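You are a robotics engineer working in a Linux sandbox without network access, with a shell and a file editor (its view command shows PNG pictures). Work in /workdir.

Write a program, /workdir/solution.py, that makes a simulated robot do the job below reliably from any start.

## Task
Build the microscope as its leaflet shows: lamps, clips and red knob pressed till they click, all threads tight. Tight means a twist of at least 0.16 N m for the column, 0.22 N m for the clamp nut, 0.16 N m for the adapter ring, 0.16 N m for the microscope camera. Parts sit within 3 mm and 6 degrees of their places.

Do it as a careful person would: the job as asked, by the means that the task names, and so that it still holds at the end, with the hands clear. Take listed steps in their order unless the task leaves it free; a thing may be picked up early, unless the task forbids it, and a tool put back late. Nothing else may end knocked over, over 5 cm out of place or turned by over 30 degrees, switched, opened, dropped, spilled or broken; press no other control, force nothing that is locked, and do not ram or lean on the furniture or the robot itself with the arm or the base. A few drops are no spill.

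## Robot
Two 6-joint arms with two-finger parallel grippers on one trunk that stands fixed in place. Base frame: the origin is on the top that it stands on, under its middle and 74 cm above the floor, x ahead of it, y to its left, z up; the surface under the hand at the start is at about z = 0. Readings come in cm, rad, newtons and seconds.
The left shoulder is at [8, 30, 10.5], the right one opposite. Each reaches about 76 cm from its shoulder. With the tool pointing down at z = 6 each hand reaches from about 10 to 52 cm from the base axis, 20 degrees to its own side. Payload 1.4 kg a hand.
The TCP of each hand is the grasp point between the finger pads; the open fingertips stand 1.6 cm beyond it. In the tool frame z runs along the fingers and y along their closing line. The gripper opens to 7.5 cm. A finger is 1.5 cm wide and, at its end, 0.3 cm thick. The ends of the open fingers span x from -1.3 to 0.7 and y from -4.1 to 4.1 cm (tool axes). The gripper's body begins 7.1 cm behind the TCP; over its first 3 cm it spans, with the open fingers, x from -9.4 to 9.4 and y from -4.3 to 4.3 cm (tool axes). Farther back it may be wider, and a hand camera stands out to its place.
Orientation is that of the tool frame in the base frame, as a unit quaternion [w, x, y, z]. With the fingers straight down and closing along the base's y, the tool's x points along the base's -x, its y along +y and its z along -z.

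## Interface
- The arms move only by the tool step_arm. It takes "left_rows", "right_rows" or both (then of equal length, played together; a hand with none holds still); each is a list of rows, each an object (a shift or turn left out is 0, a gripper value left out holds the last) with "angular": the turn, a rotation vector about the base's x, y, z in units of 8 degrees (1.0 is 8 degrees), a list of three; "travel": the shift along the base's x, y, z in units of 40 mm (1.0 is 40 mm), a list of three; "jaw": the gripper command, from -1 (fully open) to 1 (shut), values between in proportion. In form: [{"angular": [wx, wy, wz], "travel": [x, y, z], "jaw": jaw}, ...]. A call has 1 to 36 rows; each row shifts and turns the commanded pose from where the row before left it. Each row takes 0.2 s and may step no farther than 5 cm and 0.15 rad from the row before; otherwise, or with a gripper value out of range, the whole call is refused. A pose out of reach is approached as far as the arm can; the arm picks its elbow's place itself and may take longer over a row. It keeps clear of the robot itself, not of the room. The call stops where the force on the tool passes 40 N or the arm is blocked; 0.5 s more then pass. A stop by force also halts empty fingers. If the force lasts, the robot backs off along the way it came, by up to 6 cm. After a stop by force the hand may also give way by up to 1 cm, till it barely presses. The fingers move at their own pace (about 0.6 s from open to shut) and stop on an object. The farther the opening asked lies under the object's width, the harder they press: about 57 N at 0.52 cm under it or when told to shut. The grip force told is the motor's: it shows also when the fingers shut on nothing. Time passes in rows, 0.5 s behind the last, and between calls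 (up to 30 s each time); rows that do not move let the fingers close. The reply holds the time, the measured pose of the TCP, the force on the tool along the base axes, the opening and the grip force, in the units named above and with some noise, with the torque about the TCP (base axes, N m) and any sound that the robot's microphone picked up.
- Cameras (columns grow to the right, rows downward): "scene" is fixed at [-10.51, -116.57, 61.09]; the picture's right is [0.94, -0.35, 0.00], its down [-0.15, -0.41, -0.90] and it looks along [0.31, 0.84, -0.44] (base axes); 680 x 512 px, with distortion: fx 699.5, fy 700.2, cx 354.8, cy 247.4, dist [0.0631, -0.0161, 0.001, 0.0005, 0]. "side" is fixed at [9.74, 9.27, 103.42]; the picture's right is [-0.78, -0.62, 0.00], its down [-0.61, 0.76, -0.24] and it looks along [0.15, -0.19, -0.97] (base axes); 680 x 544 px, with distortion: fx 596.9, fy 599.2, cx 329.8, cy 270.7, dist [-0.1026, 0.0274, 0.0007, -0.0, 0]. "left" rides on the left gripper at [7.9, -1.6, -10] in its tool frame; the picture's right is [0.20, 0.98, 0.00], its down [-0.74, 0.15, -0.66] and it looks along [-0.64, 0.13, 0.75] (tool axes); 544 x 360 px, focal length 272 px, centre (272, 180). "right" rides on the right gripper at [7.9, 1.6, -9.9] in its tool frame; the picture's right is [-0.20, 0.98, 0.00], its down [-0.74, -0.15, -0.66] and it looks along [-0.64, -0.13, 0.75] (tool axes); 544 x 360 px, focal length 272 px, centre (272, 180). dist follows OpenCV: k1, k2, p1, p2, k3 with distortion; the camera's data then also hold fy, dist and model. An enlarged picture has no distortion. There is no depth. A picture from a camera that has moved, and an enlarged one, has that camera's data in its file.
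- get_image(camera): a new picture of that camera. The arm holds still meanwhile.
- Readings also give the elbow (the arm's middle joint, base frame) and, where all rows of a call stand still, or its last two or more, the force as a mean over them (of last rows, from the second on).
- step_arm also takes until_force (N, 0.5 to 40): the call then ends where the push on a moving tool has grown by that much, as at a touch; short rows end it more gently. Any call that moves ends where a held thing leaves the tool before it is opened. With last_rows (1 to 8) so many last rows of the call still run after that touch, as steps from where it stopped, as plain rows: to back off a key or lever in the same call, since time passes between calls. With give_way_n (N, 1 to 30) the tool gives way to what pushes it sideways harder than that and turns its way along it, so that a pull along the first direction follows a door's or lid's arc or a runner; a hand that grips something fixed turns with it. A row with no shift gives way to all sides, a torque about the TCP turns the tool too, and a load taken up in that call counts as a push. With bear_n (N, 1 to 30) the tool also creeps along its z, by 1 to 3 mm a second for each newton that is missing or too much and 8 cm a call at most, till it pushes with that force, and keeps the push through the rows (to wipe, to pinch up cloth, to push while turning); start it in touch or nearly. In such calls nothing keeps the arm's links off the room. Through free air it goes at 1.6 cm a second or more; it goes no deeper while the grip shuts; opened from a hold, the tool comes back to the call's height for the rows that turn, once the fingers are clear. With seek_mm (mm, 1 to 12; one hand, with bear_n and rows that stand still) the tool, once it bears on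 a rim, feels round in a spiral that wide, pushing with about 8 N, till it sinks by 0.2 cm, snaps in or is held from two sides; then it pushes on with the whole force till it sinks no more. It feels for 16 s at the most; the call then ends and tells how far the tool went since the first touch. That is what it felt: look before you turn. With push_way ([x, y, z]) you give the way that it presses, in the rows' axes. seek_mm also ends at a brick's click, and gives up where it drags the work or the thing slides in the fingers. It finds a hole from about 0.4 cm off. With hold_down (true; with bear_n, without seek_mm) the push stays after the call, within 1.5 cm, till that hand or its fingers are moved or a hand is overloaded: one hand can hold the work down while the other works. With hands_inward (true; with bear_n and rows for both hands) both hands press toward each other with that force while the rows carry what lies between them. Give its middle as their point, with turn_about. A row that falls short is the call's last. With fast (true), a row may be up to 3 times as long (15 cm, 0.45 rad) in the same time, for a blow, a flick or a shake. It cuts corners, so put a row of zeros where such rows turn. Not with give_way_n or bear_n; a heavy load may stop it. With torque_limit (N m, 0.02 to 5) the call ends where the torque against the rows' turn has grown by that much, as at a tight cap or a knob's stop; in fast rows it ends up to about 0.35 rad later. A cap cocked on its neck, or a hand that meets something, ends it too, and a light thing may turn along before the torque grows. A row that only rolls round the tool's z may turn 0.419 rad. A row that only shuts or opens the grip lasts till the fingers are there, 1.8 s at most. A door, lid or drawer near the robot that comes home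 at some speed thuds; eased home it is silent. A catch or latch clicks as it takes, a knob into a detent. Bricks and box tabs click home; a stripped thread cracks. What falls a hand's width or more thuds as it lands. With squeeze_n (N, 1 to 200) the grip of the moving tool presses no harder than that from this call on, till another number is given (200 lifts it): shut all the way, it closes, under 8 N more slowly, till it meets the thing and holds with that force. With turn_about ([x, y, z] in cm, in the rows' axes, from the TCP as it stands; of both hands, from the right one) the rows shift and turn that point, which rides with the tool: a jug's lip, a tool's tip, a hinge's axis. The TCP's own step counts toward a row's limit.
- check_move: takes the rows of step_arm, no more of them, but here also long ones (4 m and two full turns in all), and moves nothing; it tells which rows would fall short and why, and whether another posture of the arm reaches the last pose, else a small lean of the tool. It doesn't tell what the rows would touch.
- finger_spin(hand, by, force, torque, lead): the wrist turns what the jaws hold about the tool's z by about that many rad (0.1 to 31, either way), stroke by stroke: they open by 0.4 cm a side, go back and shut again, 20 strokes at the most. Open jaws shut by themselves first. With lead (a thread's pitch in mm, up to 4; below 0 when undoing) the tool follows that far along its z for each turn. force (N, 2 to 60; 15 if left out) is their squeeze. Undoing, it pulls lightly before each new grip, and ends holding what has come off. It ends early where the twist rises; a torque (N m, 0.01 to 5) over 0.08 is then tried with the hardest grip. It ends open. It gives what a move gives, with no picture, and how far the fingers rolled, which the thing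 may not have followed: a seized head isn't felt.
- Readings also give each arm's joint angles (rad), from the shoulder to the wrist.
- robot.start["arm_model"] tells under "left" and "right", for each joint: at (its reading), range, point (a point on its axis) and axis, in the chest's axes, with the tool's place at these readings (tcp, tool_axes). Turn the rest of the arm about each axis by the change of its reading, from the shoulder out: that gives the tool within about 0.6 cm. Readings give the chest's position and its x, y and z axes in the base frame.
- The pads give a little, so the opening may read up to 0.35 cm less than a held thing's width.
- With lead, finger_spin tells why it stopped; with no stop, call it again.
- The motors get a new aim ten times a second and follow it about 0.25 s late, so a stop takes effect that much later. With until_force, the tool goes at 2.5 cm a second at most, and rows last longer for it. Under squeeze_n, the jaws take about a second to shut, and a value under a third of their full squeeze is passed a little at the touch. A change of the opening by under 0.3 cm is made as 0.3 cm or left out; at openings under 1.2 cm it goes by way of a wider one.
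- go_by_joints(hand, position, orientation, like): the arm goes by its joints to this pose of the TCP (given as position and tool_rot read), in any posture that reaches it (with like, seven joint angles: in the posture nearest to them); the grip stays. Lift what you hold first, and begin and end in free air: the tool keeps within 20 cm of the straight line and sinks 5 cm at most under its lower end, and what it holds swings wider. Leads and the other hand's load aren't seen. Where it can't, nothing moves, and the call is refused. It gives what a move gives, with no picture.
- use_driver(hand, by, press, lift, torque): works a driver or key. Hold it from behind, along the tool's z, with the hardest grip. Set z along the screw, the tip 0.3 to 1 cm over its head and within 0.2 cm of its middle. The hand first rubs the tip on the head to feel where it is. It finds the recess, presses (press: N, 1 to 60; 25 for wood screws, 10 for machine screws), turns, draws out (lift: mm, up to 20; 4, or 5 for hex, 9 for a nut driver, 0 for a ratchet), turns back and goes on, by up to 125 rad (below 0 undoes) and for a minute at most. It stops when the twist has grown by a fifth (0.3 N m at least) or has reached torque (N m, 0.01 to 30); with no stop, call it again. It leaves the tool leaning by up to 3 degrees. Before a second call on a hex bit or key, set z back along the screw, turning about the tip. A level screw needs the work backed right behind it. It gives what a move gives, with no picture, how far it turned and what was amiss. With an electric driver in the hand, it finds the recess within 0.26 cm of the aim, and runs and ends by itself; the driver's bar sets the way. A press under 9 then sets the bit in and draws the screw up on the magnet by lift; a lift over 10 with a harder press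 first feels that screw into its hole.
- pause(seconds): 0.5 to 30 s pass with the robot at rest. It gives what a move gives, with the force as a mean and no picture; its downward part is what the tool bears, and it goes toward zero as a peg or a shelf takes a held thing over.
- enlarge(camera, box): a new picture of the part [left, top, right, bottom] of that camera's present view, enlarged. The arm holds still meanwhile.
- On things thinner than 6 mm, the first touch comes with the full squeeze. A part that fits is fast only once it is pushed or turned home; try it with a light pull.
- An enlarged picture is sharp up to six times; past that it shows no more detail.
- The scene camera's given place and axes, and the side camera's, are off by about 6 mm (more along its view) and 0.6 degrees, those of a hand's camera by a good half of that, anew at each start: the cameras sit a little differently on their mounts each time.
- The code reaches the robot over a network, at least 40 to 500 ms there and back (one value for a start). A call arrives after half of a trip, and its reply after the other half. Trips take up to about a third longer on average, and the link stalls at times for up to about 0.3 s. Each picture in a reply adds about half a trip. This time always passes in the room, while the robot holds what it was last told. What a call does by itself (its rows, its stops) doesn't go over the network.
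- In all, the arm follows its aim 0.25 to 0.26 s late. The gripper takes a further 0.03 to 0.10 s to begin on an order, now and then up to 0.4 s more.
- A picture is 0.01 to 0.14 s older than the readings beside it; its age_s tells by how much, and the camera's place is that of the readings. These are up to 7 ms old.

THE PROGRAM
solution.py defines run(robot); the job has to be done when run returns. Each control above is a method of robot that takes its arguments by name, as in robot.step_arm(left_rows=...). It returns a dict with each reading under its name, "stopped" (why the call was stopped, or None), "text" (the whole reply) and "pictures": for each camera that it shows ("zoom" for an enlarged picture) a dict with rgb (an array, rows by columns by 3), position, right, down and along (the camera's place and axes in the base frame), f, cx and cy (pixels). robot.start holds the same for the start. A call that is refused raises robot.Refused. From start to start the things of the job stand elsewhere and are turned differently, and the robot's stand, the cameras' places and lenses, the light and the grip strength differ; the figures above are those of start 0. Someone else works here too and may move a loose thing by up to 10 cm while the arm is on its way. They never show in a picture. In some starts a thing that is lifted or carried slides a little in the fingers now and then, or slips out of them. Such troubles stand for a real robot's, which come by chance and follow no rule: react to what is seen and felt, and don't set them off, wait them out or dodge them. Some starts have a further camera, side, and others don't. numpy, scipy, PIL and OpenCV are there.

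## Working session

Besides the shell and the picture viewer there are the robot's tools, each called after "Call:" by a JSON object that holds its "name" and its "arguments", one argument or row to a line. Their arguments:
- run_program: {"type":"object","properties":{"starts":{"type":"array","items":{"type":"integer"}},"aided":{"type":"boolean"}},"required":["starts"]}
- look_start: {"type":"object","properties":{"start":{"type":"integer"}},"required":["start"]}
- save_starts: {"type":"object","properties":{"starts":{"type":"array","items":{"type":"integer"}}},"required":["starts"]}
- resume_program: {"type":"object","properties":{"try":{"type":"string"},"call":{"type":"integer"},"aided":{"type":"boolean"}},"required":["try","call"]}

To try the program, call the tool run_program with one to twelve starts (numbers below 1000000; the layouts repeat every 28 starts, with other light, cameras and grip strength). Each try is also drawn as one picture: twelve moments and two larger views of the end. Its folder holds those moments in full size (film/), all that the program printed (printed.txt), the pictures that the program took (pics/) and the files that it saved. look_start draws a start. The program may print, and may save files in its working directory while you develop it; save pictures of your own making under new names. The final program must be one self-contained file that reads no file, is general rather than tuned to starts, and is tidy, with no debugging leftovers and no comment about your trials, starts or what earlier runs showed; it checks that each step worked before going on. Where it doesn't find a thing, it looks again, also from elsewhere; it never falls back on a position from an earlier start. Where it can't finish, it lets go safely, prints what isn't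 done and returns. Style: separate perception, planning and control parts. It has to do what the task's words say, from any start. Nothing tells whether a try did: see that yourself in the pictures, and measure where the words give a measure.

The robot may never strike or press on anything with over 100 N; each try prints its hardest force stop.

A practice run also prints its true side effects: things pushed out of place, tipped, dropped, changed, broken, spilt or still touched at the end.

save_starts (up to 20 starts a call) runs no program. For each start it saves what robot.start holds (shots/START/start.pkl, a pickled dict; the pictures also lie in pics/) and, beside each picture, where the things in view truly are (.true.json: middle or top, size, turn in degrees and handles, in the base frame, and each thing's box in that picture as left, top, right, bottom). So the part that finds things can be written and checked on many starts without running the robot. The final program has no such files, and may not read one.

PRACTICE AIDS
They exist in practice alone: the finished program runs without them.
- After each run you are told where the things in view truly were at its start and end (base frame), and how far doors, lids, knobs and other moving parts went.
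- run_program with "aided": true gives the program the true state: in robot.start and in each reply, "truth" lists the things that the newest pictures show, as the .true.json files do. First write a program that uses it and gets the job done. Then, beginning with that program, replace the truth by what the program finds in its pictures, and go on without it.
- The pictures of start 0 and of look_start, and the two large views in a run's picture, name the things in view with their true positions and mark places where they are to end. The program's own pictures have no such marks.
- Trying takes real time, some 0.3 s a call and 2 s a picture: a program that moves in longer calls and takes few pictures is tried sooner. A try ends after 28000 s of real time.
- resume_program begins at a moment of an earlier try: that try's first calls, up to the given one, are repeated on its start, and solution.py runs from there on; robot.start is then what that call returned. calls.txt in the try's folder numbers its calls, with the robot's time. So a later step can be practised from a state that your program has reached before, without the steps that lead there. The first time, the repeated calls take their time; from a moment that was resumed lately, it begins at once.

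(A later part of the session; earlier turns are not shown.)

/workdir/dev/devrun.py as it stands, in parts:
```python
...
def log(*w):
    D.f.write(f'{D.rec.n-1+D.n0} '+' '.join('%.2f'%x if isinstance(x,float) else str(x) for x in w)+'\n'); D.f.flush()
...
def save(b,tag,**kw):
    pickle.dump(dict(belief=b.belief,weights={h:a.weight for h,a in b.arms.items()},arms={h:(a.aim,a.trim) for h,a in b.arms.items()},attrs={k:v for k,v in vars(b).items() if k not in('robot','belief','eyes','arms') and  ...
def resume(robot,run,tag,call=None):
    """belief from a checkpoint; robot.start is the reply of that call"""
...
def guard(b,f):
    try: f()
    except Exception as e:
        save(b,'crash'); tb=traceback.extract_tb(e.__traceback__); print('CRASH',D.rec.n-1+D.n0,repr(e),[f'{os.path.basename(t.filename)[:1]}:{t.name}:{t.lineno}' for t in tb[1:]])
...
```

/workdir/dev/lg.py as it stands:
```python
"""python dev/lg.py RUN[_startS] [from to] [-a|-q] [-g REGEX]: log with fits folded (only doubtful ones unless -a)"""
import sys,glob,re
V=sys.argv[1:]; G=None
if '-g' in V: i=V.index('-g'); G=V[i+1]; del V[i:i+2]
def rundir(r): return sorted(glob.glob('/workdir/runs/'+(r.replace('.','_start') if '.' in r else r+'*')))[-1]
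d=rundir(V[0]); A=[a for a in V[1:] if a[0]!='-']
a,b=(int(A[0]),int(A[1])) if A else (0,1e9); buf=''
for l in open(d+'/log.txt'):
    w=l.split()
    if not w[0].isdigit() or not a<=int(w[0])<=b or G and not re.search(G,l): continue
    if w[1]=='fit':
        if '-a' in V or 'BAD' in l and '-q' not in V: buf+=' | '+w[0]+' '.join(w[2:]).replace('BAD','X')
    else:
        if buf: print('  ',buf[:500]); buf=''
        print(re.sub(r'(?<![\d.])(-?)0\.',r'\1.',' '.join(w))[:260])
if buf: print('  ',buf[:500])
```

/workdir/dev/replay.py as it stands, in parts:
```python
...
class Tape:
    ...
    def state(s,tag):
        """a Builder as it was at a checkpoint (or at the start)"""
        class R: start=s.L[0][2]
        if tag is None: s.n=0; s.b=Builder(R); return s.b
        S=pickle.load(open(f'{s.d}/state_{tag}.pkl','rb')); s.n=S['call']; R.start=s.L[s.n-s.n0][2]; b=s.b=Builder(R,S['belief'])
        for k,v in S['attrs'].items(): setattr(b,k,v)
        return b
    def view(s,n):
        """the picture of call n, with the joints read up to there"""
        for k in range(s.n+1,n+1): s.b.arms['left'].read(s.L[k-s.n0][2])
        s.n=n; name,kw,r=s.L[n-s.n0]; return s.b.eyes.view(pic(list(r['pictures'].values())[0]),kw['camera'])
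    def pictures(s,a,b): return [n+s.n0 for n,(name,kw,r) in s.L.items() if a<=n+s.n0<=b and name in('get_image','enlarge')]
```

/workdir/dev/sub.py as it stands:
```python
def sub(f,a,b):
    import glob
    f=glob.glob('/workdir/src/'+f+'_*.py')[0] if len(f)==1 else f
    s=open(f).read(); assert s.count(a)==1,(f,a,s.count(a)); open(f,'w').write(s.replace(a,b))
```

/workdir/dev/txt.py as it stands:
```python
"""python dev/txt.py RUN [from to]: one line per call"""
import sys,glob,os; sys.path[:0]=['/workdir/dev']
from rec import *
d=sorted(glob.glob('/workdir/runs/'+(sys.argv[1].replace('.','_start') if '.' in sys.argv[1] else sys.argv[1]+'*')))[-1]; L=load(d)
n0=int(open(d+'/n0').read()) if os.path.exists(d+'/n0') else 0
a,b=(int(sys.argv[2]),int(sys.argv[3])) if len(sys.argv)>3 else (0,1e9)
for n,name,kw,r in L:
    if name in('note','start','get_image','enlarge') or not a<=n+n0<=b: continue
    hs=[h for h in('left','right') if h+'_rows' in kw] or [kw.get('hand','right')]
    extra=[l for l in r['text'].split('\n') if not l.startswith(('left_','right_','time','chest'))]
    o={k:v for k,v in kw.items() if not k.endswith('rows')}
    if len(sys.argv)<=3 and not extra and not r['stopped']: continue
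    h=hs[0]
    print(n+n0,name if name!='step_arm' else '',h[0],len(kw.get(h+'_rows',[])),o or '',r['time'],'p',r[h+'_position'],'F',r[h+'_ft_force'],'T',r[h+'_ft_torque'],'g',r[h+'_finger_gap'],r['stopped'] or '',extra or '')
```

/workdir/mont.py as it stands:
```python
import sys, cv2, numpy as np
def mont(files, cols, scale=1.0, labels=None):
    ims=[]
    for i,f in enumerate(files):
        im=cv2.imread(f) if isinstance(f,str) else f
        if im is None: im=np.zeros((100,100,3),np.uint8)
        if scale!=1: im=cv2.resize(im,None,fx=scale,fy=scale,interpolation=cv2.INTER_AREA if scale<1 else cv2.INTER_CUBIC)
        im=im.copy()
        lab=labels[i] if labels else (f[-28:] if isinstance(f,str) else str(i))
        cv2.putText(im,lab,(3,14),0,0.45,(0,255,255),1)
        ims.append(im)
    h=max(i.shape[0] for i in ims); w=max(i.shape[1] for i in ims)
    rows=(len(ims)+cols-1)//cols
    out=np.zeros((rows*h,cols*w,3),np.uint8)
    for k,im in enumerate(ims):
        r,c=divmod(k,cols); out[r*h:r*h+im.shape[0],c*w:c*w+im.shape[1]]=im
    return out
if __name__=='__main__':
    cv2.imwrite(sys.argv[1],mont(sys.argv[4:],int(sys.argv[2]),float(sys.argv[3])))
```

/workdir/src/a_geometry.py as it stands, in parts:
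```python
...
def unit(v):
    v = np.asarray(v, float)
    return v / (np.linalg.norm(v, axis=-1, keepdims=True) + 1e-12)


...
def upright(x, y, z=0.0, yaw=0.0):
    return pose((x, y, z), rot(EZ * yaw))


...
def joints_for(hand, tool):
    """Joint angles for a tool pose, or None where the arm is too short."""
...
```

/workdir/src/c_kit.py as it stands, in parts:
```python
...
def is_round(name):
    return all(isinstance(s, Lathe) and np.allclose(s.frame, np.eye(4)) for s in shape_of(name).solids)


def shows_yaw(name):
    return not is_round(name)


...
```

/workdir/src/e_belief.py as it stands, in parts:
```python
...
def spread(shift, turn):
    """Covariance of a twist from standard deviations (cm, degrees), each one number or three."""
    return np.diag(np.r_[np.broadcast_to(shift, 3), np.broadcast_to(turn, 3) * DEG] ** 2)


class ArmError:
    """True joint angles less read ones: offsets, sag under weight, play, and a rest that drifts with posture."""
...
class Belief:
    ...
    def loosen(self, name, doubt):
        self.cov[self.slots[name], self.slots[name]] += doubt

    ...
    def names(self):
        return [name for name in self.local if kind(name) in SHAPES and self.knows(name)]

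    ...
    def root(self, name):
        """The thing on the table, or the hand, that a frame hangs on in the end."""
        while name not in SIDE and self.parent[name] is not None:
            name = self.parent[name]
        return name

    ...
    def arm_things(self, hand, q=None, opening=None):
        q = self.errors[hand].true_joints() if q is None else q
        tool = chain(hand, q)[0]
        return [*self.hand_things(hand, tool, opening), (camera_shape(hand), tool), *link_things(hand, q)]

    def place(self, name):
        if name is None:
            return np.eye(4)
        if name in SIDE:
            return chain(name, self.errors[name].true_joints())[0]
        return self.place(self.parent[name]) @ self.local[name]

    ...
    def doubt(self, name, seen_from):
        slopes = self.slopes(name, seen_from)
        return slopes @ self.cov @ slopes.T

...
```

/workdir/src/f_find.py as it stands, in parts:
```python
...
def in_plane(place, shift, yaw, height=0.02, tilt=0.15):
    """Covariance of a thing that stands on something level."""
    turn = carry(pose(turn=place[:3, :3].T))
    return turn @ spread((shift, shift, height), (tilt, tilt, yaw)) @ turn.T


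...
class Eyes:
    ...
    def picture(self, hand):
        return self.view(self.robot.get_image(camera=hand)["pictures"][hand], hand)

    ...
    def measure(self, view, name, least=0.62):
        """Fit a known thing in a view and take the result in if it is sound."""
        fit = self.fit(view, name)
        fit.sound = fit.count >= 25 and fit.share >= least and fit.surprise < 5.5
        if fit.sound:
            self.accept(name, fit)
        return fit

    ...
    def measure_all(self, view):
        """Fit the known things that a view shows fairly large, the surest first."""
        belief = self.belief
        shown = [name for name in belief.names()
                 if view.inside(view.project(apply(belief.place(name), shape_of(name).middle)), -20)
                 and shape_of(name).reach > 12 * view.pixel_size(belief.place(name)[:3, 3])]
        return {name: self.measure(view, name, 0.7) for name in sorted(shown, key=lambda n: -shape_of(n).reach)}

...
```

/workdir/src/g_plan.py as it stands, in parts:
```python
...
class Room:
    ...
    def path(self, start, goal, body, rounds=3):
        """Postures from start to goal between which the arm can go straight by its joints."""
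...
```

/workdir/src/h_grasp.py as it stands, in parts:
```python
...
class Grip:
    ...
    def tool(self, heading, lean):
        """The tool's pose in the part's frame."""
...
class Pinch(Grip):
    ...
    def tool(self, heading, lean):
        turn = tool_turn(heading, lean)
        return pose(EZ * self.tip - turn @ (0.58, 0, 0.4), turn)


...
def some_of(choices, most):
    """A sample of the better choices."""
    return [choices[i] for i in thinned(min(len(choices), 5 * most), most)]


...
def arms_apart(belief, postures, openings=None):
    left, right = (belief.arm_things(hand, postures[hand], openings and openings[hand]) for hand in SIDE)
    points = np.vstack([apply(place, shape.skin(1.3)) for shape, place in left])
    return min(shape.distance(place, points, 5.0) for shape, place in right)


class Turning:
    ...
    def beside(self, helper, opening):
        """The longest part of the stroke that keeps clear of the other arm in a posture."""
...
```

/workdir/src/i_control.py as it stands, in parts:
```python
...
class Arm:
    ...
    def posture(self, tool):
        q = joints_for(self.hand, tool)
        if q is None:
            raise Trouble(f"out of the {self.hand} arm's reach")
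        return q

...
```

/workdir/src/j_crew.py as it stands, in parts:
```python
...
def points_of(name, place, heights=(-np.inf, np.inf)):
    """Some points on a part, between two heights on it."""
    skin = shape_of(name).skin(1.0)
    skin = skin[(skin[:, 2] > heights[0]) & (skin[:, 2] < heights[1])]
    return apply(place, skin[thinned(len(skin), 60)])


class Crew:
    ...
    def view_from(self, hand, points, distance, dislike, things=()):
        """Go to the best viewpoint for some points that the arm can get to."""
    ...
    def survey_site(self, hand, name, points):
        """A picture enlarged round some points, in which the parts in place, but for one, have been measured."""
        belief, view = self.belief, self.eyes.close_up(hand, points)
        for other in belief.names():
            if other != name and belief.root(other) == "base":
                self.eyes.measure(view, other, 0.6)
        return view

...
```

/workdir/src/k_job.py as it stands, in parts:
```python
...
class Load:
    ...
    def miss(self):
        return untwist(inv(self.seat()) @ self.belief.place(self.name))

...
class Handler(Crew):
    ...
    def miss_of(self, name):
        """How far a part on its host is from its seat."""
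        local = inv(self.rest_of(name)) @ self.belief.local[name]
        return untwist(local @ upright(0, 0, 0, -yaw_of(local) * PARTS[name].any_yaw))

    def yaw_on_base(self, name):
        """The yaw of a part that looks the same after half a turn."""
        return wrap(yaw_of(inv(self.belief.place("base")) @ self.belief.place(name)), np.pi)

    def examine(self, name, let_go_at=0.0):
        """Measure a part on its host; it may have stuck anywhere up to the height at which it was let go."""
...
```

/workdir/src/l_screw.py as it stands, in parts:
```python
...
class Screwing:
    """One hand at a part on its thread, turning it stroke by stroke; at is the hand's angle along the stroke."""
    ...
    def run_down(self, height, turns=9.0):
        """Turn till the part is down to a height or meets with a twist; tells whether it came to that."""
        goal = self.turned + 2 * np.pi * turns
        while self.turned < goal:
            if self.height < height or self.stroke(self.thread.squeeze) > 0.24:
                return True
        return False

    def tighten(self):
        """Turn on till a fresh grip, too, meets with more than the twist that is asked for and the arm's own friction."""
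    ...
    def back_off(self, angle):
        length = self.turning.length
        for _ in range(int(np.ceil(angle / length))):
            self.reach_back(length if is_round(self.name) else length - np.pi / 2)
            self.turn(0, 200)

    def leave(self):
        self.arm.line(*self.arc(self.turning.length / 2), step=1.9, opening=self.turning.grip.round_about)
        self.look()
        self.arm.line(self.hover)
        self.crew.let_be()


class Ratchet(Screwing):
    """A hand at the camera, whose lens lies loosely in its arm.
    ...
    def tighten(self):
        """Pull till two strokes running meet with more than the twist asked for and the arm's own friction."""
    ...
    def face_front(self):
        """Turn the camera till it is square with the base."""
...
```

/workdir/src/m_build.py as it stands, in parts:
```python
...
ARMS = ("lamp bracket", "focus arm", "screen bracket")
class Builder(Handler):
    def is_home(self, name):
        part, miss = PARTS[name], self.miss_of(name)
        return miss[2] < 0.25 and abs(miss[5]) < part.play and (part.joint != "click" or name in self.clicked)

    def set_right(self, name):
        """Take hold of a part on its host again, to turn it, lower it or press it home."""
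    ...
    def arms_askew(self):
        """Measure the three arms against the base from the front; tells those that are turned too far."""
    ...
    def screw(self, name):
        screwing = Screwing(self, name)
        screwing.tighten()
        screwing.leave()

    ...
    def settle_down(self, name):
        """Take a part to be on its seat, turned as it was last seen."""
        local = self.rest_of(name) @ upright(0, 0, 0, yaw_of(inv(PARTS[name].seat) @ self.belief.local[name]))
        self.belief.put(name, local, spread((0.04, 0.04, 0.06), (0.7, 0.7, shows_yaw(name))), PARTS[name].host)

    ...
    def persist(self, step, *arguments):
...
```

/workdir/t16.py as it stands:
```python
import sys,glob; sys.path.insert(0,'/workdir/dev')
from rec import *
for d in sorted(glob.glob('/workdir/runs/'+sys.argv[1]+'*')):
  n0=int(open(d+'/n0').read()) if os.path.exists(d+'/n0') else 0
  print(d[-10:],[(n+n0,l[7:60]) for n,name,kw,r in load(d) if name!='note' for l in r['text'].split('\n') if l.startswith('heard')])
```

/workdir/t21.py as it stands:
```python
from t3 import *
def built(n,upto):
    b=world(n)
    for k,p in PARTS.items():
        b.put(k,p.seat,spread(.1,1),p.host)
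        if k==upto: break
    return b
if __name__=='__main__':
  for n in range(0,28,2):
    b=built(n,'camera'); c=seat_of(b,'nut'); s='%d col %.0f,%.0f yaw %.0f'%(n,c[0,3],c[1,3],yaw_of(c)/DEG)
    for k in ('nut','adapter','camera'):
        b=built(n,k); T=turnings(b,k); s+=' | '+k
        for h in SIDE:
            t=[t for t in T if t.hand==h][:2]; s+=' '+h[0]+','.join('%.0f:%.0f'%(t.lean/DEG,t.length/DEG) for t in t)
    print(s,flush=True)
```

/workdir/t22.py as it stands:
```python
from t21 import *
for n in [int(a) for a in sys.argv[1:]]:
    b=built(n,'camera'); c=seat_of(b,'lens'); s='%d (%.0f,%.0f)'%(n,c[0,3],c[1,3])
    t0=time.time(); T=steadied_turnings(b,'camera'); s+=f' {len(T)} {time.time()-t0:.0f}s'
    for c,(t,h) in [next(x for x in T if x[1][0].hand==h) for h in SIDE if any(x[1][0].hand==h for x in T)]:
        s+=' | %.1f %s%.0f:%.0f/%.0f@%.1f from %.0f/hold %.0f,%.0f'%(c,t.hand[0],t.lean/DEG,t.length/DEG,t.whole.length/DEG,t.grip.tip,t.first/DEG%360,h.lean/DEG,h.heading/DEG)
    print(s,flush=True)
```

```bash
cd /workdir && cat > /tmp/e.py <<'EOF'
import sys; sys.path.insert(0,'/workdir/dev')
from sub import sub
sub('h','''        """The longest part of the stroke that keeps clear of the other arm in a posture."""
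        angles, part, other = np.arange(0, self.length + 0.01, 12 * DEG), copy(self), OTHER[self.hand]
        free = [arms_apart(self.belief, {self.hand: joints_for(self.hand, self.tool(angle)), other: helper},
                           {self.hand: self.grip.round_about, other: opening}) > 2.4 for angle in angles]
''','''        """The longest part of the stroke that keeps clear of the other arm; a square part is kept hold of meanwhile."""
        angles, part, other = np.arange(0, self.length + 0.01, 12 * DEG), copy(self), OTHER[self.hand]
        own, margin = (self.grip.round_about, 2.4) if is_round(self.name) else (self.grip.width, 1.75)
        free = [arms_apart(self.belief, {self.hand: joints_for(self.hand, self.tool(angle)), other: helper},
                           {self.hand: own, other: opening}) > margin for angle in angles]
''')
sub('h','''    for hand in SIDE:
        for cost, taking in some_of([(cost, t) for cost, t in holds if t.hand != hand and t.grip.spare], 50):
            helper = joints_for(taking.hand, belief.place(held) @ taking.hold)
            parts = [way.beside(helper, taking.grip.width) for way in [way for way in ways if way.hand == hand][:3]]
''','''    for hand in SIDE:
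        best = sorted([way for way in ways if way.hand == hand], key=lambda way: -way.grip.tip)[:4]
        for cost, taking in some_of([(cost, t) for cost, t in holds if t.hand != hand and t.grip.spare], 50):
            helper = joints_for(taking.hand, belief.place(held) @ taking.hold)
            parts = [way.beside(helper, taking.grip.ajar) for way in best]
''')
EOF
python /tmp/e.py; (python t22.py 0 2 4 6 8 10 12 14 16 18 20 22 24 26 > /tmp/a.txt &) ; python t22.py 1 3 5 7 9 11 13 15 17 19 21 23 25 27; sleep 20; cat /tmp/a.txt
```

```text
1 (30,-7) 55 8s | 0.4 l63:84/114@2.8 from 72/hold 88,180 | -0.1 r49:102/102@2.8 from 192/hold 88,348
3 (31,-8) 50 5s | 0.4 l63:84/114@2.8 from 60/hold 88,168 | 0.1 r56:96/108@2.8 from 180/hold 88,336
5 (26,-7) 64 5s | 0.1 l56:96/108@2.8 from 72/hold 88,180 | -0.1 r63:108/108@2.8 from 192/hold 88,336
7 (33,-7) 56 5s | 0.4 l63:84/114@2.8 from 60/hold 88,168 | 0.1 r56:96/114@2.8 from 180/hold 88,336
9 (26,-6) 72 5s | 0.1 l70:108/126@2.8 from 84/hold 88,192 | -0.0 r49:96/96@2.8 from 192/hold 88,348
11 (32,-6) 56 5s | 0.2 l63:96/120@2.8 from 72/hold 88,180 | 0.2 r56:84/108@2.8 from 186/hold 88,348
13 (27,-8) 62 5s | 0.2 l63:108/120@2.8 from 72/hold 88,180 | -0.0 r49:96/96@2.8 from 180/hold 88,336
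15 (29,-10) 58 5s | 0.4 l63:84/108@2.8 from 60/hold 88,168 | -0.0 r56:102/102@2.8 from 180/hold 88,336
17 (28,-7) 60 5s | 0.2 l56:96/108@2.8 from 66/hold 88,180 | -0.0 r49:96/96@2.8 from 180/hold 88,336
19 (29,-11) 52 5s | 0.4 l63:84/114@2.8 from 60/hold 88,168 | -0.0 r56:102/102@2.8 from 180/hold 88,336
21 (27,-6) 65 5s | 0.1 l56:96/108@2.8 from 72/hold 88,180 | -0.1 r56:108/108@2.8 from 192/hold 88,336
23 (29,-6) 66 5s | 0.1 l56:96/108@2.8 from 72/hold 88,180 | -0.2 r63:114/114@2.8 from 192/hold 88,336
25 (26,-17) 19 4s | 0.7 l70:72/108@2.8 from 48/hold 88,156
27 (30,-7) 63 5s | 0.2 l56:96/108@2.8 from 84/hold 88,192 | -0.1 r49:102/102@2.8 from 192/hold 88,348
0 (35,-7) 47 8s | 0.4 l70:84/120@2.8 from 54/hold 88,168 | 0.1 r56:96/114@2.8 from 180/hold 88,336
2 (31,-8) 52 5s | 0.3 l70:96/120@2.8 from 72/hold 88,180 | 0.2 r56:96/108@2.8 from 186/hold 88,336
4 (35,-8) 46 5s | 0.4 l63:84/108@2.8 from 60/hold 88,168 | 0.1 r63:96/114@2.8 from 180/hold 88,336
6 (32,-6) 54 5s | 0.3 l56:84/108@2.8 from 72/hold 88,180 | 0.0 r56:96/108@2.8 from 192/hold 88,348
8 (36,-7) 49 5s | 0.4 l70:96/120@2.8 from 84/hold 88,192 | 0.2 r56:96/108@2.8 from 192/hold 88,348
10 (34,-7) 49 6s | 0.4 l70:84/126@2.8 from 72/hold 88,180 | 0.1 r56:96/108@2.8 from 192/hold 88,348
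12 (33,-6) 50 6s | 0.4 l63:84/114@2.8 from 72/hold 88,180 | 0.1 r63:96/114@2.8 from 192/hold 88,348
14 (33,-6) 49 5s | 0.4 l70:96/126@2.8 from 72/hold 88,180 | 0.1 r56:96/108@2.8 from 180/hold 88,336
16 (34,-8) 49 5s | 0.4 l70:84/126@2.8 from 60/hold 88,168 | 0.1 r56:96/108@2.8 from 180/hold 88,336
18 (31,-7) 57 5s | 0.3 l56:96/108@2.8 from 72/hold 88,180 | -0.1 r49:102/102@2.8 from 180/hold 88,336
20 (27,-8) 66 5s | 0.1 l56:96/108@2.8 from 72/hold 88,180 | -0.1 r63:108/108@2.8 from 192/hold 88,336
22 (27,-7) 59 5s | 0.0 l63:108/120@2.8 from 72/hold 88,180 | -0.1 r49:102/102@2.8 from 186/hold 88,336
24 (26,-6) 72 5s | 0.2 l70:108/120@2.8 from 84/hold 88,192 | -0.0 r49:96/96@2.8 from 192/hold 88,348
26 (34,-7) 51 5s | 0.3 l77:96/132@2.8 from 72/hold 88,180 | 0.0 r56:96/114@2.8 from 192/hold 88,348
```

```bash
cd /workdir && cat > solution.py <<'EOF'
import sys; sys.path.insert(0,'/workdir/dev')
from devrun import *
def run(robot):
    robot,b,B,S=resume(robot,'041','camera down')
    def main():
        r=Ratchet(b,'camera'); r.run_down(-0.05,0.7); r.tighten(); r.face_front(); r.leave(); b.examine('camera'); log('yaw',b.yaw_on_base('camera')/DEG); save(b,'camera')
        b.arms_askew()
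    guard(b,main)
EOF
```

```text
(no output)
```

Call:
{"name": "resume_program", "arguments": {
  "try": "041_start1",
  "call": 1236
}}

```text
start 1: the program ran to its end; ended at 2167 s after 64 calls; force stops 0; side effects: none; picture: runs/042_start1/film.png
truly, at the start (base frame, cm): microscope base middle [32.2, -7.7, 2.0], turned -97.0 degrees; stage plate middle [32.0, -42.8, 1.8], turned -90.0 degrees; collar middle [24.8, 19.3, 0.6], turned -99.0 degrees; lamp bracket middle [27.2, 6.9, 1.0], turned -92.0 degrees; ring light middle [40.3, -25.1, 1.1], turned -68.0 degrees; spacer tube middle [30.3, 14.9, 2.3], turned -68.0 degrees; focus arm middle [26.5, -22.3, 2.0], turned -91.0 degrees; screen bracket middle [44.2, 16.5, 0.9], turned -97.0 degrees; brass washer middle [33.6, -34.6, 1.7], turned -90.0 degrees; zoom lens middle [31.7, 22.1, 4.8], turned -113.0 degrees; small monitor middle [47.4, -43.8, 4.4], turned -90.0 degrees; stage clip middle [40.4, -43.3, 1.9], turned -90.0 degrees; spot lamp middle [39.9, -33.6, 4.4], turned -90.0 degrees; stage clip middle [40.4, -47.8, 1.9], turned -90.0 degrees; spot lamp middle [39.9, -38.3, 4.4], turned -90.0 degrees; dimmer knob middle [38.0, 11.9, 0.9], turned -81.0 degrees
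truly, at the end (base frame, cm): microscope base middle [32.2, -7.7, 2.0], turned -97.0 degrees; stage plate middle [29.7, -7.3, 2.3], turned 36.0 degrees; collar middle [39.6, -8.5, 8.2], turned -163.0 degrees; lamp bracket middle [33.9, -7.6, 9.8], turned -99.0 degrees; ring light middle [29.7, -6.9, 10.1], turned -83.0 degrees; spacer tube middle [39.6, -8.5, 13.0], turned -143.0 degrees; focus arm middle [34.2, -7.5, 17.2], turned -101.0 degrees; screen bracket middle [38.4, -15.3, 20.2], turned -100.0 degrees; brass washer middle [39.6, -8.5, 21.0], turned -72.0 degrees; zoom lens middle [29.8, -6.6, 17.0], turned 65.0 degrees; small monitor middle [47.4, -43.8, 4.4], turned -90.0 degrees; stage clip middle [32.4, -5.5, 3.1], turned -96.0 degrees; spot lamp middle [35.8, -2.3, 5.6], turned -96.0 degrees; stage clip middle [31.9, -9.8, 3.1], turned -96.0 degrees; spot lamp middle [34.5, -13.8, 5.6], turned -97.0 degrees; dimmer knob middle [23.1, -12.5, 3.2], turned 158.0 degrees
```

```bash
cd /workdir && python dev/lg.py 042 -q | cut -c1-190; python dev/txt.py 042 1250 1290 | cut -c1-130 | grep -v "^$" | head -50; python t16.py 042
```

```text
1236 RATCHET .00 102.00 88.00 276.00
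1236 TURN camera right 49.00 102.00 2.80
1245 turn 30.02 .07 [-.4 .2 1.9] .10 4.76
1246 turn 30.02 .09 [ .4 -1. .5] .10 4.76
1247 turn 30.02 .10 [-.8 -1.8 .7] .10 4.76
1250 turn 30.00 .04 [.1 .9 2.7] .08 4.76
1251 turn 30.00 .08 [.8 .2 1.2] .08 4.76
1252 turn 30.00 .15 [ 1. -2.8 -.2] .08 4.76
1255 turn 30.28 .05 [ .3 -.3 2.8] .04 4.76
1256 turn 30.28 .08 [-.7 . 1.5] .04 4.76
1257 turn 30.28 .04 [ .3 -1.1 1.9] .04 4.76
1260 turn -10.57 .00 [-.5 .5 1.4] .04 4.76
1262 TAKE lens left 88.00 276.00 6.20 (0, 0)
1269 at grasp [ .01 . .04 -. -.05 -.14]
1270 width 4.29 4.40
1271 turn 12.75 .24 [ 1.1 -.2 4.1] .02 4.76
1272 turn 12.75 .21 [ 1.4 -.7 3.4] .02 4.76
1273 turn 12.75 .32 [ 1.6 -.8 3.8] .02 4.76
1274 turn 12.75 .60 [ 1.3 -.9 3. ] .02 4.76
1277 turn -51.00 .07 [-1.7 .1 1.1] .02 4.76
1278 width 4.29 4.40
1279 turn 12.75 .42 [2.8 .8 4.2] .02 4.80
1289 askew -85.59
1290 turn 94.14 .05 [-1.7 1.2 3.2] .03 4.76
1292 askew .61
1296 END camera [ .28 .41 .01 -1.09 .82 . ]
1296 yaw .28
1296 SAVED camera wall 220 cpu 15
1300 ARMS [ .03 -.25 -.32 -1.24] [ . .8 -.32 -2.15] [ .04 -.66 .41 -1.1 ]
1250  r 7 {'squeeze_n': 22} 2081.6 p [29.36, -7.4, 27.72] F [0.1, 0.9, 2.7] T [-0.01, 0.01, 0.04] g 4.76  ["right joints allow a t
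1251  r 5  2083.2 p [28.97, -6.94, 27.87] F [0.8, 0.2, 1.2] T [-0.02, 0.0, 0.08] g 4.76  ["right joints allow a turn about the too
1252  r 5  2084.9 p [28.88, -6.43, 27.81] F [1.0, -2.8, -0.2] T [0.01, 0.07, 0.13] g 4.76  ["right joints allow a turn about the t
1253  r 13  2088.4 p [29.68, -7.61, 27.32] F [-1.7, 0.3, -1.7] T [0.0, -0.03, -0.09] g 7.49  ["right joints allow a turn about the
1255  r 6 {'squeeze_n': 22} 2092.3 p [29.3, -7.34, 27.74] F [0.3, -0.3, 2.8] T [-0.02, 0.02, 0.05] g 4.76  ["right joints allow a 
1256  r 5  2093.9 p [28.96, -6.95, 27.85] F [-0.7, 0.0, 1.5] T [-0.05, 0.08, 0.08] g 4.76  ["right joints allow a turn about the t
1257  r 5  2095.6 p [28.95, -6.45, 27.79] F [0.3, -1.1, 1.9] T [-0.02, 0.09, 0.03] g 4.76  ["right joints allow a turn about the t
1258  r 13  2099.1 p [29.71, -7.62, 27.37] F [-1.0, 0.5, -0.3] T [-0.04, -0.08, -0.07] g 7.49  ["right joints allow a turn about t
1260  r 4 {'squeeze_n': 22} 2102.5 p [29.9, -7.68, 27.17] F [-0.5, 0.5, 1.4] T [0.04, -0.02, 0.0] g 4.76  ["right joints allow a t
1261  l 1  2103.6 p [25.68, 35.68, 21.48] F [1.4, -0.8, -0.6] T [0.02, 0.06, 0.0] g 6.79  ["left joints allow a turn about the too
1262  l 20  2108.3 p [32.2, -0.42, 19.97] F [-1.1, 1.0, 0.9] T [0.06, 0.11, 0.04] g 6.79  ["left joints allow a turn about the too
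1265  l 4  2111.1 p [30.74, -3.9, 19.73] F [-3.2, 1.9, -0.2] T [-0.09, -0.04, -0.03] g 6.79  ["left joints allow a turn about the 
1267  l 6  2113.7 p [29.65, -7.25, 19.58] F [-1.3, 1.6, 0.1] T [0.01, -0.01, -0.02] g 6.79  ["left joints allow a turn about the t
1268  l 1  2114.6 p [29.81, -7.55, 19.99] F [-0.3, -0.4, 2.6] T [0.02, 0.02, -0.04] g 6.79  ["left joints allow a turn about the t
1269  l 1  2115.4 p [29.69, -7.58, 19.68] F [1.1, -0.5, 1.5] T [0.0, 0.03, -0.05] g 6.79  ["left joints allow a turn about the too
1270  l 1 {'squeeze_n': 22} 2117.7 p [29.62, -7.54, 19.49] F [-1.8, 0.6, -0.2] T [-0.05, 0.0, 0.1] g 4.29  ["left joints allow a t
1271  r 4  2119.2 p [29.68, -7.6, 27.39] F [1.1, -0.2, 4.1] T [-0.12, 0.08, 0.23] g 4.76  ["right joints allow a turn about the to
1272  r 3  2120.5 p [29.46, -7.44, 27.54] F [1.4, -0.7, 3.4] T [0.09, 0.08, 0.2] g 4.76  ["right joints allow a turn about the too
1273  r 3  2121.7 p [29.27, -7.35, 27.68] F [1.6, -0.8, 3.8] T [-0.01, 0.18, 0.3] g 4.76  ["right joints allow a turn about the to
1274  r 3  2123.0 p [29.02, -7.07, 27.79] F [1.3, -0.9, 3.0] T [-0.06, 0.08, 0.59] g 4.76  ["right joints allow a turn about the t
1275  r 1  2123.9 p [29.08, -7.05, 27.82] F [0.8, 1.6, 3.5] T [-0.01, 0.13, -0.1] g 4.76  ["right joints allow a turn about the to
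1276  l 1  2124.9 p [29.58, -7.58, 19.63] F [0.0, -0.3, -0.6] T [-0.02, -0.04, -0.06] g 5.3  ["left joints allow a turn about the 
1277  r 8  2127.2 p [29.88, -7.57, 27.21] F [-1.7, 0.1, 1.1] T [0.06, 0.03, -0.06] g 4.76  ["right joints allow a turn about the t
1278  l 1 {'squeeze_n': 22} 2128.7 p [29.58, -7.54, 19.46] F [0.2, -0.3, 0.9] T [0.0, 0.03, -0.05] g 4.29  ["left joints allow a t
1279  r 3  2130.0 p [29.68, -7.34, 27.38] F [2.8, 0.8, 4.2] T [-0.02, 0.0, 0.4] g 4.8  ["right joints allow a turn about the tool'
1280  r 1  2130.8 p [29.73, -7.34, 27.41] F [-0.1, -0.8, -0.3] T [-0.04, 0.0, 0.02] g 4.8  ["right joints allow a turn about the t
1281  l 1  2131.7 p [29.53, -7.62, 19.48] F [-0.1, -0.7, -0.4] T [0.01, 0.01, -0.02] g 5.26  ["left joints allow a turn about the 
1282  l 1  2132.6 p [29.5, -7.59, 19.49] F [0.9, -0.1, -0.3] T [-0.02, 0.02, 0.0] g 5.26  ["left joints allow a turn about the too
1283  l 1  2133.6 p [29.45, -7.61, 19.47] F [-0.7, -0.1, -0.1] T [-0.02, -0.01, -0.01] g 6.75  ["left joints allow a turn about th
1284  l 5  2135.3 p [30.51, -4.7, 22.32] F [-1.3, -0.5, -0.1] T [-0.01, -0.01, 0.03] g 6.75  ["left joints allow a turn about the 
1285  l 21  2140.3 p [25.57, 35.37, 21.18] F [0.5, -1.0, 0.0] T [-0.01, -0.02, 0.0] g 6.75  ["left joints allow a turn about the t
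1286  r 2  2141.6 p [29.84, -7.53, 27.42] F [0.4, 0.0, -0.1] T [0.01, -0.04, -0.02] g 7.49  ["right joints allow a turn about the 
1288  r 1  2143.1 p [29.88, -7.51, 27.35] F [-2.1, 0.9, -2.0] T [0.02, -0.03, -0.06] g 7.49  ["right joints allow a turn about the
1290  r 15 {'squeeze_n': 22} 2148.9 p [28.88, -6.24, 27.75] F [-1.7, 1.2, 3.2] T [-0.08, 0.0, 0.06] g 4.76  ["right joints allow a
042_start1 []
```

```bash
cd /workdir && python dev/lg.py 042 1286 1300 -a | grep "|" | tr '|' '\n' | awk '{$1=$1};1' | tr '\n' ';' | cut -c1-3500; python dev/ov.py 042 1298 1300
```

```text
;1287r adapter 192 0.59/3.1 X;1287r camera 300 0.86/2.7;1289r adapter 210 0.59/1.9 X;1289r camera 252 0.95/1.2;;1292r adapter 218 0.37/0.7 X;1292r camera 265 0.87/3.7;;1294r nut 126 0.89/1.0;1294r screen bracket 95 0.94/2.5;1294r adapter 207 0.29/2.4 X;1294r focus arm 120 0.47/1.0 X;1294r washer 61 0.62/0.2;1294r camera 262 0.58/2.3;1296r nut 101 0.29/1.0 X;1296r screen bracket 74 0.40/1.4 X;1296r adapter 169 0.33/0.8 X;1296r focus arm 84 0.37/0.8 X;1296r washer 33 0.58/1.4 X;1296r camera 226 0.70/2.6;;1298l base 167 0.63/2.6 X;1298l focus arm 266 0.74/3.5;1298l lamp bracket 141 0.90/0.8;1298l lens 152 0.77/1.1;1298l lamp 1 63 0.24/0.9 X;1298l ring light 140 0.91/1.4;1298l spacer 23 0.57/0.2 X;1298l clip 1 45 0.33/1.2 X;1298l adapter 48 0.30/0.1 X;1298l collar 17 1.00/0.4 X;1300r base 148 0.72/1.5;1300r column 15 0.87/0.6 X;1300r screen bracket 167 0.95/2.4;1300r focus arm 167 0.66/1.6 X;1300r lamp bracket 156 0.89/2.2;1300r lens 116 0.60/1.2 X;1300r camera 1;
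```

View /workdir/v/a.png

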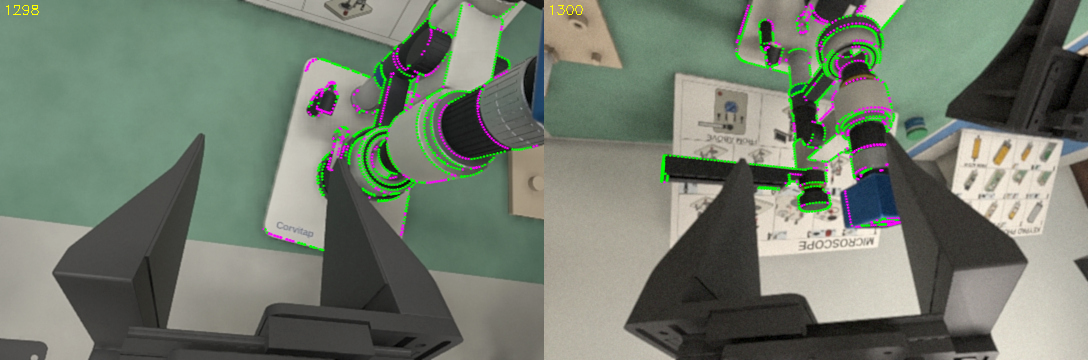

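```bash
cd /workdir && cat > t29.py <<'EOF'
import sys; sys.path.insert(0,'dev')
from replay import *
T0=Tape('041'); b=T0.state('camera down'); B=b.belief
T=Tape('042'); T.b=b; T.n=1236
print([ (b.miss_of(k)[5]/DEG).round(2) for k in ARMS], b.miss_of('camera')*SHOW)
last=1236
for n in T.pictures(1237,1300):
    for k in range(last+1,n):
        name,kw,r=T.L[k-T.n0]
        if name=='step_arm' and 'right_rows' in kw and r['right_finger_gap']<5:
            a=sum(w.get('angular',[0,0,0])[2] for w in kw['right_rows'])*8*DEG
            B.local['camera']=B.local['camera']@upright(0,0,0,a); B.loosen('camera',spread((.003,.003,.04*abs(a)),(.1,.1,5)))
            for k in ARMS: B.loosen(k,spread(0,(0,0,.4)))
    last=n; v=T.view(n)
    if n>1296:
        for k in ARMS: B.loosen(k,spread(.02,(.5,.5,1.5)))
    F=b.eyes.measure_all(v) if T.L[n-T.n0][0]=='get_image' else {k:b.eyes.measure(v,k,.6) for k in B.names() if B.root(k)=='base'}
    print(n,v.hand[0],np.array([b.miss_of(k)[5]/DEG for k in ARMS]),b.miss_of('camera')[:3],' '.join('%s %.2f'%(k[:7],f.share) for k,f in F.items() if f.count>60))
EOF
python t29.py
```

```text
[np.float64(-0.16), np.float64(0.47), np.float64(0.82)] [ 0.26  0.28  0.08  0.35 -0.18  0.  ]
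1240 r [-0.16  0.47  0.83] [0.26 0.27 0.09] screen  0.57 focus a 0.55 camera 0.90 adapter 0.25 nut 0.89
1241 r [-0.17  0.47  0.83] [0.26 0.25 0.1 ] camera 0.85 nut 0.86 screen  0.68 adapter 0.34 focus a 0.43 washer 0.61
1244 r [-0.16  0.47  0.83] [0.26 0.25 0.1 ] camera 0.90 adapter 0.64
1249 r [-0.16  0.08  0.83] [0.26 0.25 0.08] camera 0.89 adapter 0.54
1254 r [-0.16 -0.04  0.83] [0.26 0.25 0.12] camera 0.92 adapter 0.51
1259 r [-0.16 -0.08  0.83] [0.25 0.26 0.11] camera 0.93 adapter 0.62
1263 l [-0.17 -1.88 -0.75] [0.25 0.26 0.12] focus a 0.81 lens 0.70 camera 0.48 nut 0.88
1264 l [-0.17 -2.15 -1.55] [0.24 0.26 0.12] lens 0.56 camera 0.40 nut 0.90 screen  0.88 adapter 0.60 focus a 0.81
1266 l [-0.16 -2.17 -1.53] [0.25 0.26 0.12] lens 0.81 camera 0.36 nut 0.62 adapter 0.79 focus a 0.60
1287 r [-0.16 -1.77 -1.53] [0.25 0.25 0.14] camera 0.85 adapter 0.61
1289 r [-0.16 -1.68 -1.53] [0.25 0.25 0.13] camera 0.95 adapter 0.63
1292 r [-0.16 -2.   -1.53] [0.25 0.25 0.1 ] camera 0.92 adapter 0.62
1294 r [-0.16 -1.94 -1.52] [0.25 0.25 0.11] camera 0.79 nut 0.89 screen  0.94 adapter 0.29 focus a 0.58 washer 0.62
1296 r [-0.16 -1.93 -1.52] [0.25 0.25 0.11] camera 0.56 nut 0.30 adapter 0.26 focus a 0.43
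1298 l [-2.61 -3.78 -1.6 ] [0.25 0.25 0.11] base 0.93 focus a 0.83 lamp br 0.77 lens 0.78 lamp 1 0.97 ring li 0.95
1300 r [-2.88 -4.04 -2.37] [0.25 0.25 0.11] base 0.70 screen  0.94 focus a 0.75 lamp br 0.83 lens 0.58 camera 0.61 ring li 0.80
```

```bash
cd /workdir && cat > /tmp/e.py <<'EOF'
import sys; sys.path.insert(0,'/workdir/dev')
from sub import sub
sub('m','''ARMS = ("lamp bracket", "focus arm", "screen bracket")


''','\n')
sub('c','ARM_LENGTH = 10.0\n','ARMS, ARM_LENGTH = ("lamp bracket", "focus arm", "screen bracket"), 10.0\n')
sub('m','''        belief, tried = self.belief, []
        for name in ARMS:
            belief.loosen(name, spread(0.02, (0.5, 0.5, 1.5)))
        points = np.vstack([points_of(name, belief.place(name))[::3] for name in ("plate", "column", *ARMS)])
        for hand in SIDE:
            front = belief.place("base")[:3, :3] @ unit((-0.45 * SIDE[hand], -1, 0.9))
            self.view_from(hand, points, 27, lambda way: 5 * np.linalg.norm(way - front), belief.arm_things(OTHER[hand]))
            self.eyes.measure_all(self.eyes.picture(hand))
        log("ARMS", *[self.miss_of(name)[2:] * SHOW[2:] for name in ARMS])
        return [name for name in ARMS if abs(self.miss_of(name)[5]) > PARTS[name].play + 0.5 * DEG * self.clamped]
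''','''        belief = self.belief
        self.allow_creep(2.0)
        points = np.vstack([points_of(name, belief.place(name))[::3] for name in ("base", "column", *ARMS)])
        for aside in (0.45, 1.4):
            for hand in SIDE:
                front = belief.place("base")[:3, :3] @ unit((-aside * SIDE[hand], -1, 0.9))
                self.view_from(hand, points, 28, lambda way: 5 * np.linalg.norm(way - front), belief.arm_things(OTHER[hand]))
                self.survey_site(hand, None, points)
            log("ARMS", *[self.miss_of(name)[2:] * SHOW[2:] for name in ARMS], np.sqrt([belief.doubt(name, "base")[5, 5] for name in ARMS]) / DEG)
            if max(belief.doubt(name, "base")[5, 5] for name in ARMS) < (0.45 * DEG) ** 2:
                break
        return sorted([name for name in ARMS if not self.is_home(name)], key=lambda name: -abs(self.miss_of(name)[5]))

    def true_arms(self, names=ARMS):
        """The arms creep round the column when they are worked on, even under the nut."""
        for _ in range(5):
            askew = [name for name in self.arms_askew() if name in names]
            if not askew:
                return
            self.set_right(askew[0])
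''')
sub('m','''        return miss[2] < 0.25 and abs(miss[5]) < part.play and (''','''        play = part.play + 0.4 * DEG * self.clamped
        return miss[2] < 0.25 and abs(miss[5]) < play and (''')
sub('m','''        """Run the nut down, set the arms true, which creep round meanwhile, and only then make it tight."""
        for attempt in range(3):
            screwing = Screwing(self, "nut")
            if attempt:
                screwing.back_off(2 * np.pi)
            screwing.run_down(0.17)
            screwing.leave()
            self.clamped = False
            for _ in range(4):
                askew = [name for name in self.arms_askew() if name != "screen bracket"]
                if not askew:
                    break
                self.set_right(askew[0])
            self.screw("nut")
            self.clamped = True
            for name in (*ARMS, "washer"):
                self.settle_down(name)
            if not self.arms_askew():
                return
''','''        """Make the nut tight, with the screen bracket held level and true."""
        self.screw("nut")
        self.clamped = True
        for name in (*ARMS, "washer"):
            self.settle_down(name)
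        self.true_arms()
''')
sub('k','''    def yaw_on_base(self, name):''','''    def allow_creep(self, degrees):
        for name in ARMS:
            if self.belief.parent[name] == "base":
                self.belief.loosen(name, spread(0, np.array([0.25, 0.25, 1]) * degrees))

    def yaw_on_base(self, name):''')
sub('l','''spread((0.02, 0.02, 0.04 * abs(angle)), (0.3, 0.3, 5 * shows_yaw(self.name))))
''','''spread((0.008, 0.008, 0.04 * abs(angle)), (0.2, 0.2, 5 * shows_yaw(self.name))))
        belief.loosen("base", in_plane(belief.place("base"), 0.01, 0.05, 0, 0))
        self.crew.allow_creep(0.35)
''')
sub('l','/ (14 * DEG)))[1:]','/ (10 * DEG)))[1:]')
sub('l','most > self.thread.tight + 0.24','most > self.thread.tight + 0.2')
EOF
python /tmp/e.py; cat > solution.py <<'EOF'
import sys; sys.path.insert(0,'/workdir/dev')
from devrun import *
def run(robot):
    robot,b,B,S=resume(robot,'042','camera')
    def main():
        for k in ('lens','adapter','camera'): b.settle_down(k)
        for h in SIDE: B.cov[B.slots[h],B.slots[h]]+=np.diag((0.1*ArmError.DOUBT)**2)
        b.true_arms(); save(b,'true')
        b.screw('nut'); b.true_arms(); save(b,'nut again')
        b.persist(b.install,'monitor'); save(b,'monitor')
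        b.true_arms(); save(b,'end')
    guard(b,main)
EOF
```

```text
(no output)
```

Call:
{"name": "resume_program", "arguments": {
  "try": "042_start1",
  "call": 1296
}}

```text
start 1: the program ran to its end; ended at 2499 s after 210 calls; force stops 0; side effects: none; picture: runs/043_start1/film.png
truly, at the start (base frame, cm): microscope base middle [32.2, -7.7, 2.0], turned -97.0 degrees; stage plate middle [32.0, -42.8, 1.8], turned -90.0 degrees; collar middle [24.8, 19.3, 0.6], turned -99.0 degrees; lamp bracket middle [27.2, 6.9, 1.0], turned -92.0 degrees; ring light middle [40.3, -25.1, 1.1], turned -68.0 degrees; spacer tube middle [30.3, 14.9, 2.3], turned -68.0 degrees; focus arm middle [26.5, -22.3, 2.0], turned -91.0 degrees; screen bracket middle [44.2, 16.5, 0.9], turned -97.0 degrees; brass washer middle [33.6, -34.6, 1.7], turned -90.0 degrees; zoom lens middle [31.7, 22.1, 4.8], turned -113.0 degrees; small monitor middle [47.4, -43.8, 4.4], turned -90.0 degrees; stage clip middle [40.4, -43.3, 1.9], turned -90.0 degrees; spot lamp middle [39.9, -33.6, 4.4], turned -90.0 degrees; stage clip middle [40.4, -47.8, 1.9], turned -90.0 degrees; spot lamp middle [39.9, -38.3, 4.4], turned -90.0 degrees; dimmer knob middle [38.0, 11.9, 0.9], turned -81.0 degrees
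truly, at the end (base frame, cm): microscope base middle [32.2, -7.7, 2.0], turned -97.0 degrees; stage plate middle [29.7, -7.3, 2.3], turned 36.0 degrees; collar middle [39.6, -8.5, 8.2], turned -162.0 degrees; lamp bracket middle [33.9, -7.8, 9.8], turned -97.0 degrees; ring light middle [29.7, -7.3, 10.1], turned -81.0 degrees; spacer tube middle [39.6, -8.5, 13.0], turned -140.0 degrees; focus arm middle [34.2, -7.9, 17.2], turned -97.0 degrees; screen bracket middle [38.8, -15.4, 20.2], turned -97.0 degrees; brass washer middle [39.6, -8.5, 21.0], turned -69.0 degrees; zoom lens middle [29.7, -7.3, 17.0], turned 69.0 degrees; small monitor middle [38.5, -17.9, 23.4], turned -97.0 degrees; stage clip middle [32.4, -5.5, 3.1], turned -96.0 degrees; spot lamp middle [35.8, -2.3, 5.6], turned -96.0 degrees; stage clip middle [31.9, -9.8, 3.1], turned -96.0 degrees; spot lamp middle [34.5, -13.8, 5.6], turned -97.0 degrees; dimmer knob middle [23.1, -12.5, 3.2], turned 158.0 degrees
```

```bash
cd /workdir && python dev/lg.py 043 -q | cut -c1-170; python t16.py 043; ls runs/043_start1/film | tail -3
```

```text
1300 ARMS [ .02 -.1 -.15 -1.81] [-.01 .25 -.1 -2.98] [ .02 -.4 .62 -1.01] [.2 .18 .62]
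1304 ARMS [ .01 -.04 -.14 -2.01] [-.01 .27 -.25 -3.26] [ .02 -.44 .58 -1.21] [.16 .14 .3 ]
1304 REDO focus arm
1306 TAKE focus arm left 84.00 60.00 .80 (0, -10.0)
1312 at grasp [-.04 -.01 .01 .06 -.08 .1 ]
1313 width 5.15 5.20
1315 remeasured left 1 [-.03 .05 .02 .29 .55 -3.15]
1318 remeasured right 1 [-.03 .05 -.01 .32 .51 -3.39]
1320 squaring [-.03 .04 -. .31 .47 -3.45]
1325 squaring [-.02 .09 -. .25 .46 -.15]
1328 let go [-.02 .09 -. .25 .46 -.15]
1330 END focus arm [ .02 .03 .01 .25 .19 -.08]
1334 ARMS [-.03 -.24 -.05 .63] [ .01 .19 .28 -.09] [ .02 -.3 .07 .33] [.14 .14 .57]
1338 ARMS [-.03 -.25 -.04 .63] [ . .23 .17 -.11] [ .01 -.87 -.01 -.16] [.12 .12 .25]
1338 SAVED true wall 101 cpu 20
1340 TAKE screen bracket right 7.00 180.00 -1.10 (13.5, .88)
1346 at grasp [-.02 .07 .03 .26 .03 -. ]
1347 width 1.68 1.76
1349 remeasured right 1 [ .01 .02 -.02 .1 -.17 -.35]
1352 remeasured left 1 [-.03 -.04 -. .43 -.02 .27]
1355 squaring [-.03 -. -.06 .27 -.06 .2 ]
1355 TURN nut left 77.00 42.00 .50
1363 turn 21.00 .38 [-2.6 -2.6 -.5] -.01 3.43
1366 turn 25.00 .34 [-2.4 -.9 .2] -.01 3.47
1369 turn 21.00 .57 [-4. -.6 .8] -.00 3.43
1372 turn 25.00 .56 [ 1.2 -2.1 3.4] -.01 3.51
1382 ARMS [-.04 -.19 -.02 -.52] [ . .41 -.11 -.71] [-. -2.31 -.14 -.78] [.15 .15 .79]
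1386 ARMS [-.04 -.2 -.11 -.52] [ . .38 -.14 -.73] [ . -2.33 -.29 -1.36] [.12 .13 .36]
1386 REDO screen bracket
1389 TAKE screen bracket left 7.00 180.00 -1.10 (13.5, .88)
1395 at grasp [ .04 -.03 .03 .09 -.01 -.11]
1396 width 1.72 1.76
1398 remeasured left 1 [ .06 .1 .01 -1.09 -. -1.03]
1401 remeasured right 1 [ .02 .13 -.04 -.82 -.06 -.92]
1403 squaring [ .03 .13 -.01 -.7 -.01 -.93]
1408 squaring [ .11 .06 .01 -.61 -.16 -. ]
1411 let go [ .11 .06 .01 -.61 -.16 -. ]
1413 END screen bracket [ .03 .01 -.02 -.39 .15 .24]
1417 ARMS [-.04 -.35 .11 -.22] [-. .29 -.33 -.07] [-. -.62 -.07 .94] [.13 .14 .42]
1417 SAVED nut again wall 366 cpu 44
1418 TAKE monitor right 7.00 180.00 3.50 (4.3, 0)
1426 at grasp [ .06 .02 -.11 .2 -.02 .1 ]
1427 width 1.36 1.40
1429 in hand False [-.02 -.02 -.15 -.18 -.06 .12] force [ .9 -.2 -.6]
1429 DETOUR [18.69 -9.56 9.7 ] -82.09 84.00
1433 remeasured right 1 [ -6.36 -20.17 -10.84 -.09 5.77 13.9 ]
1434 TAKE monitor left 84.00 .00 4.50 (-4.3, 0)
1440 at grasp [-.05 -.07 .07 -.18 -.25 .05]
1441 width 1.36 1.40
1447 remeasured left 1 [ .62 -.27 2.82 .48 -2.23 -.2 ]
1450 remeasured right 1 [ .58 -.12 2.89 .75 -1.93 .4 ]
1456 aligned [-.06 .06 1.5 .03 .15 -.06]
1457 lowered .20 [ .06 .05 .96 .7 -.37 -.44] [-.6 -.8 1.1]
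1458 nudged [-.03 -.04 -.14 -.59 .27 -.25] [-2.09 1.01 -.12]
1460 squaring [-.02 -.02 -.07 -.46 .24 -.25]
1463 let go [-.02 -.02 -.07 -.46 .24 -.25]
1464 END monitor [ .01 -.01 -.12 .76 -.06 -.51]
1464 SAVED monitor wall 454 cpu 63
1468 ARMS [-.03 .28 .1 .2 ] [ .01 .78 -. .46] [ .01 -.24 .27 1.32] [.17 .17 .36]
1468 REDO screen bracket
1471 TAKE screen bracket left 42.00 24.00 .25 (0, 0)
1478 at grasp [-.07 -.06 .05 -.05 -.04 .01]
1479 width 3.39 3.40
1481 remeasured left 1 [-.07 -. . -1.12 .09 .68]
1484 remeasured right 1 [-.01 .07 -.02 -1.2 .06 .71]
1486 squaring [ . .06 -.02 -1.23 .01 .73]
1493 squaring [ .02 .06 -.01 -1.07 .08 -.11]
1496 let go [ .02 .06 -.01 -1.07 .08 -.11]
1498 END screen bracket [-.11 -.04 .01 .05 -.02 .41]
1502 ARMS [-.03 .14 .27 -.28] [-.01 .59 .01 -.19] [.02 . .17 .52] [.16 .16 .5 ]
1506 ARMS [-.03 .09 .16 -.27] [-.01 .53 -.04 -.22] [.03 .01 .25 .68] [.13 .13 .22]
1506 SAVED end wall 542 cpu 77
043_start1 []
09_2391s.png
10_2499s.png
11_2499s.png
```

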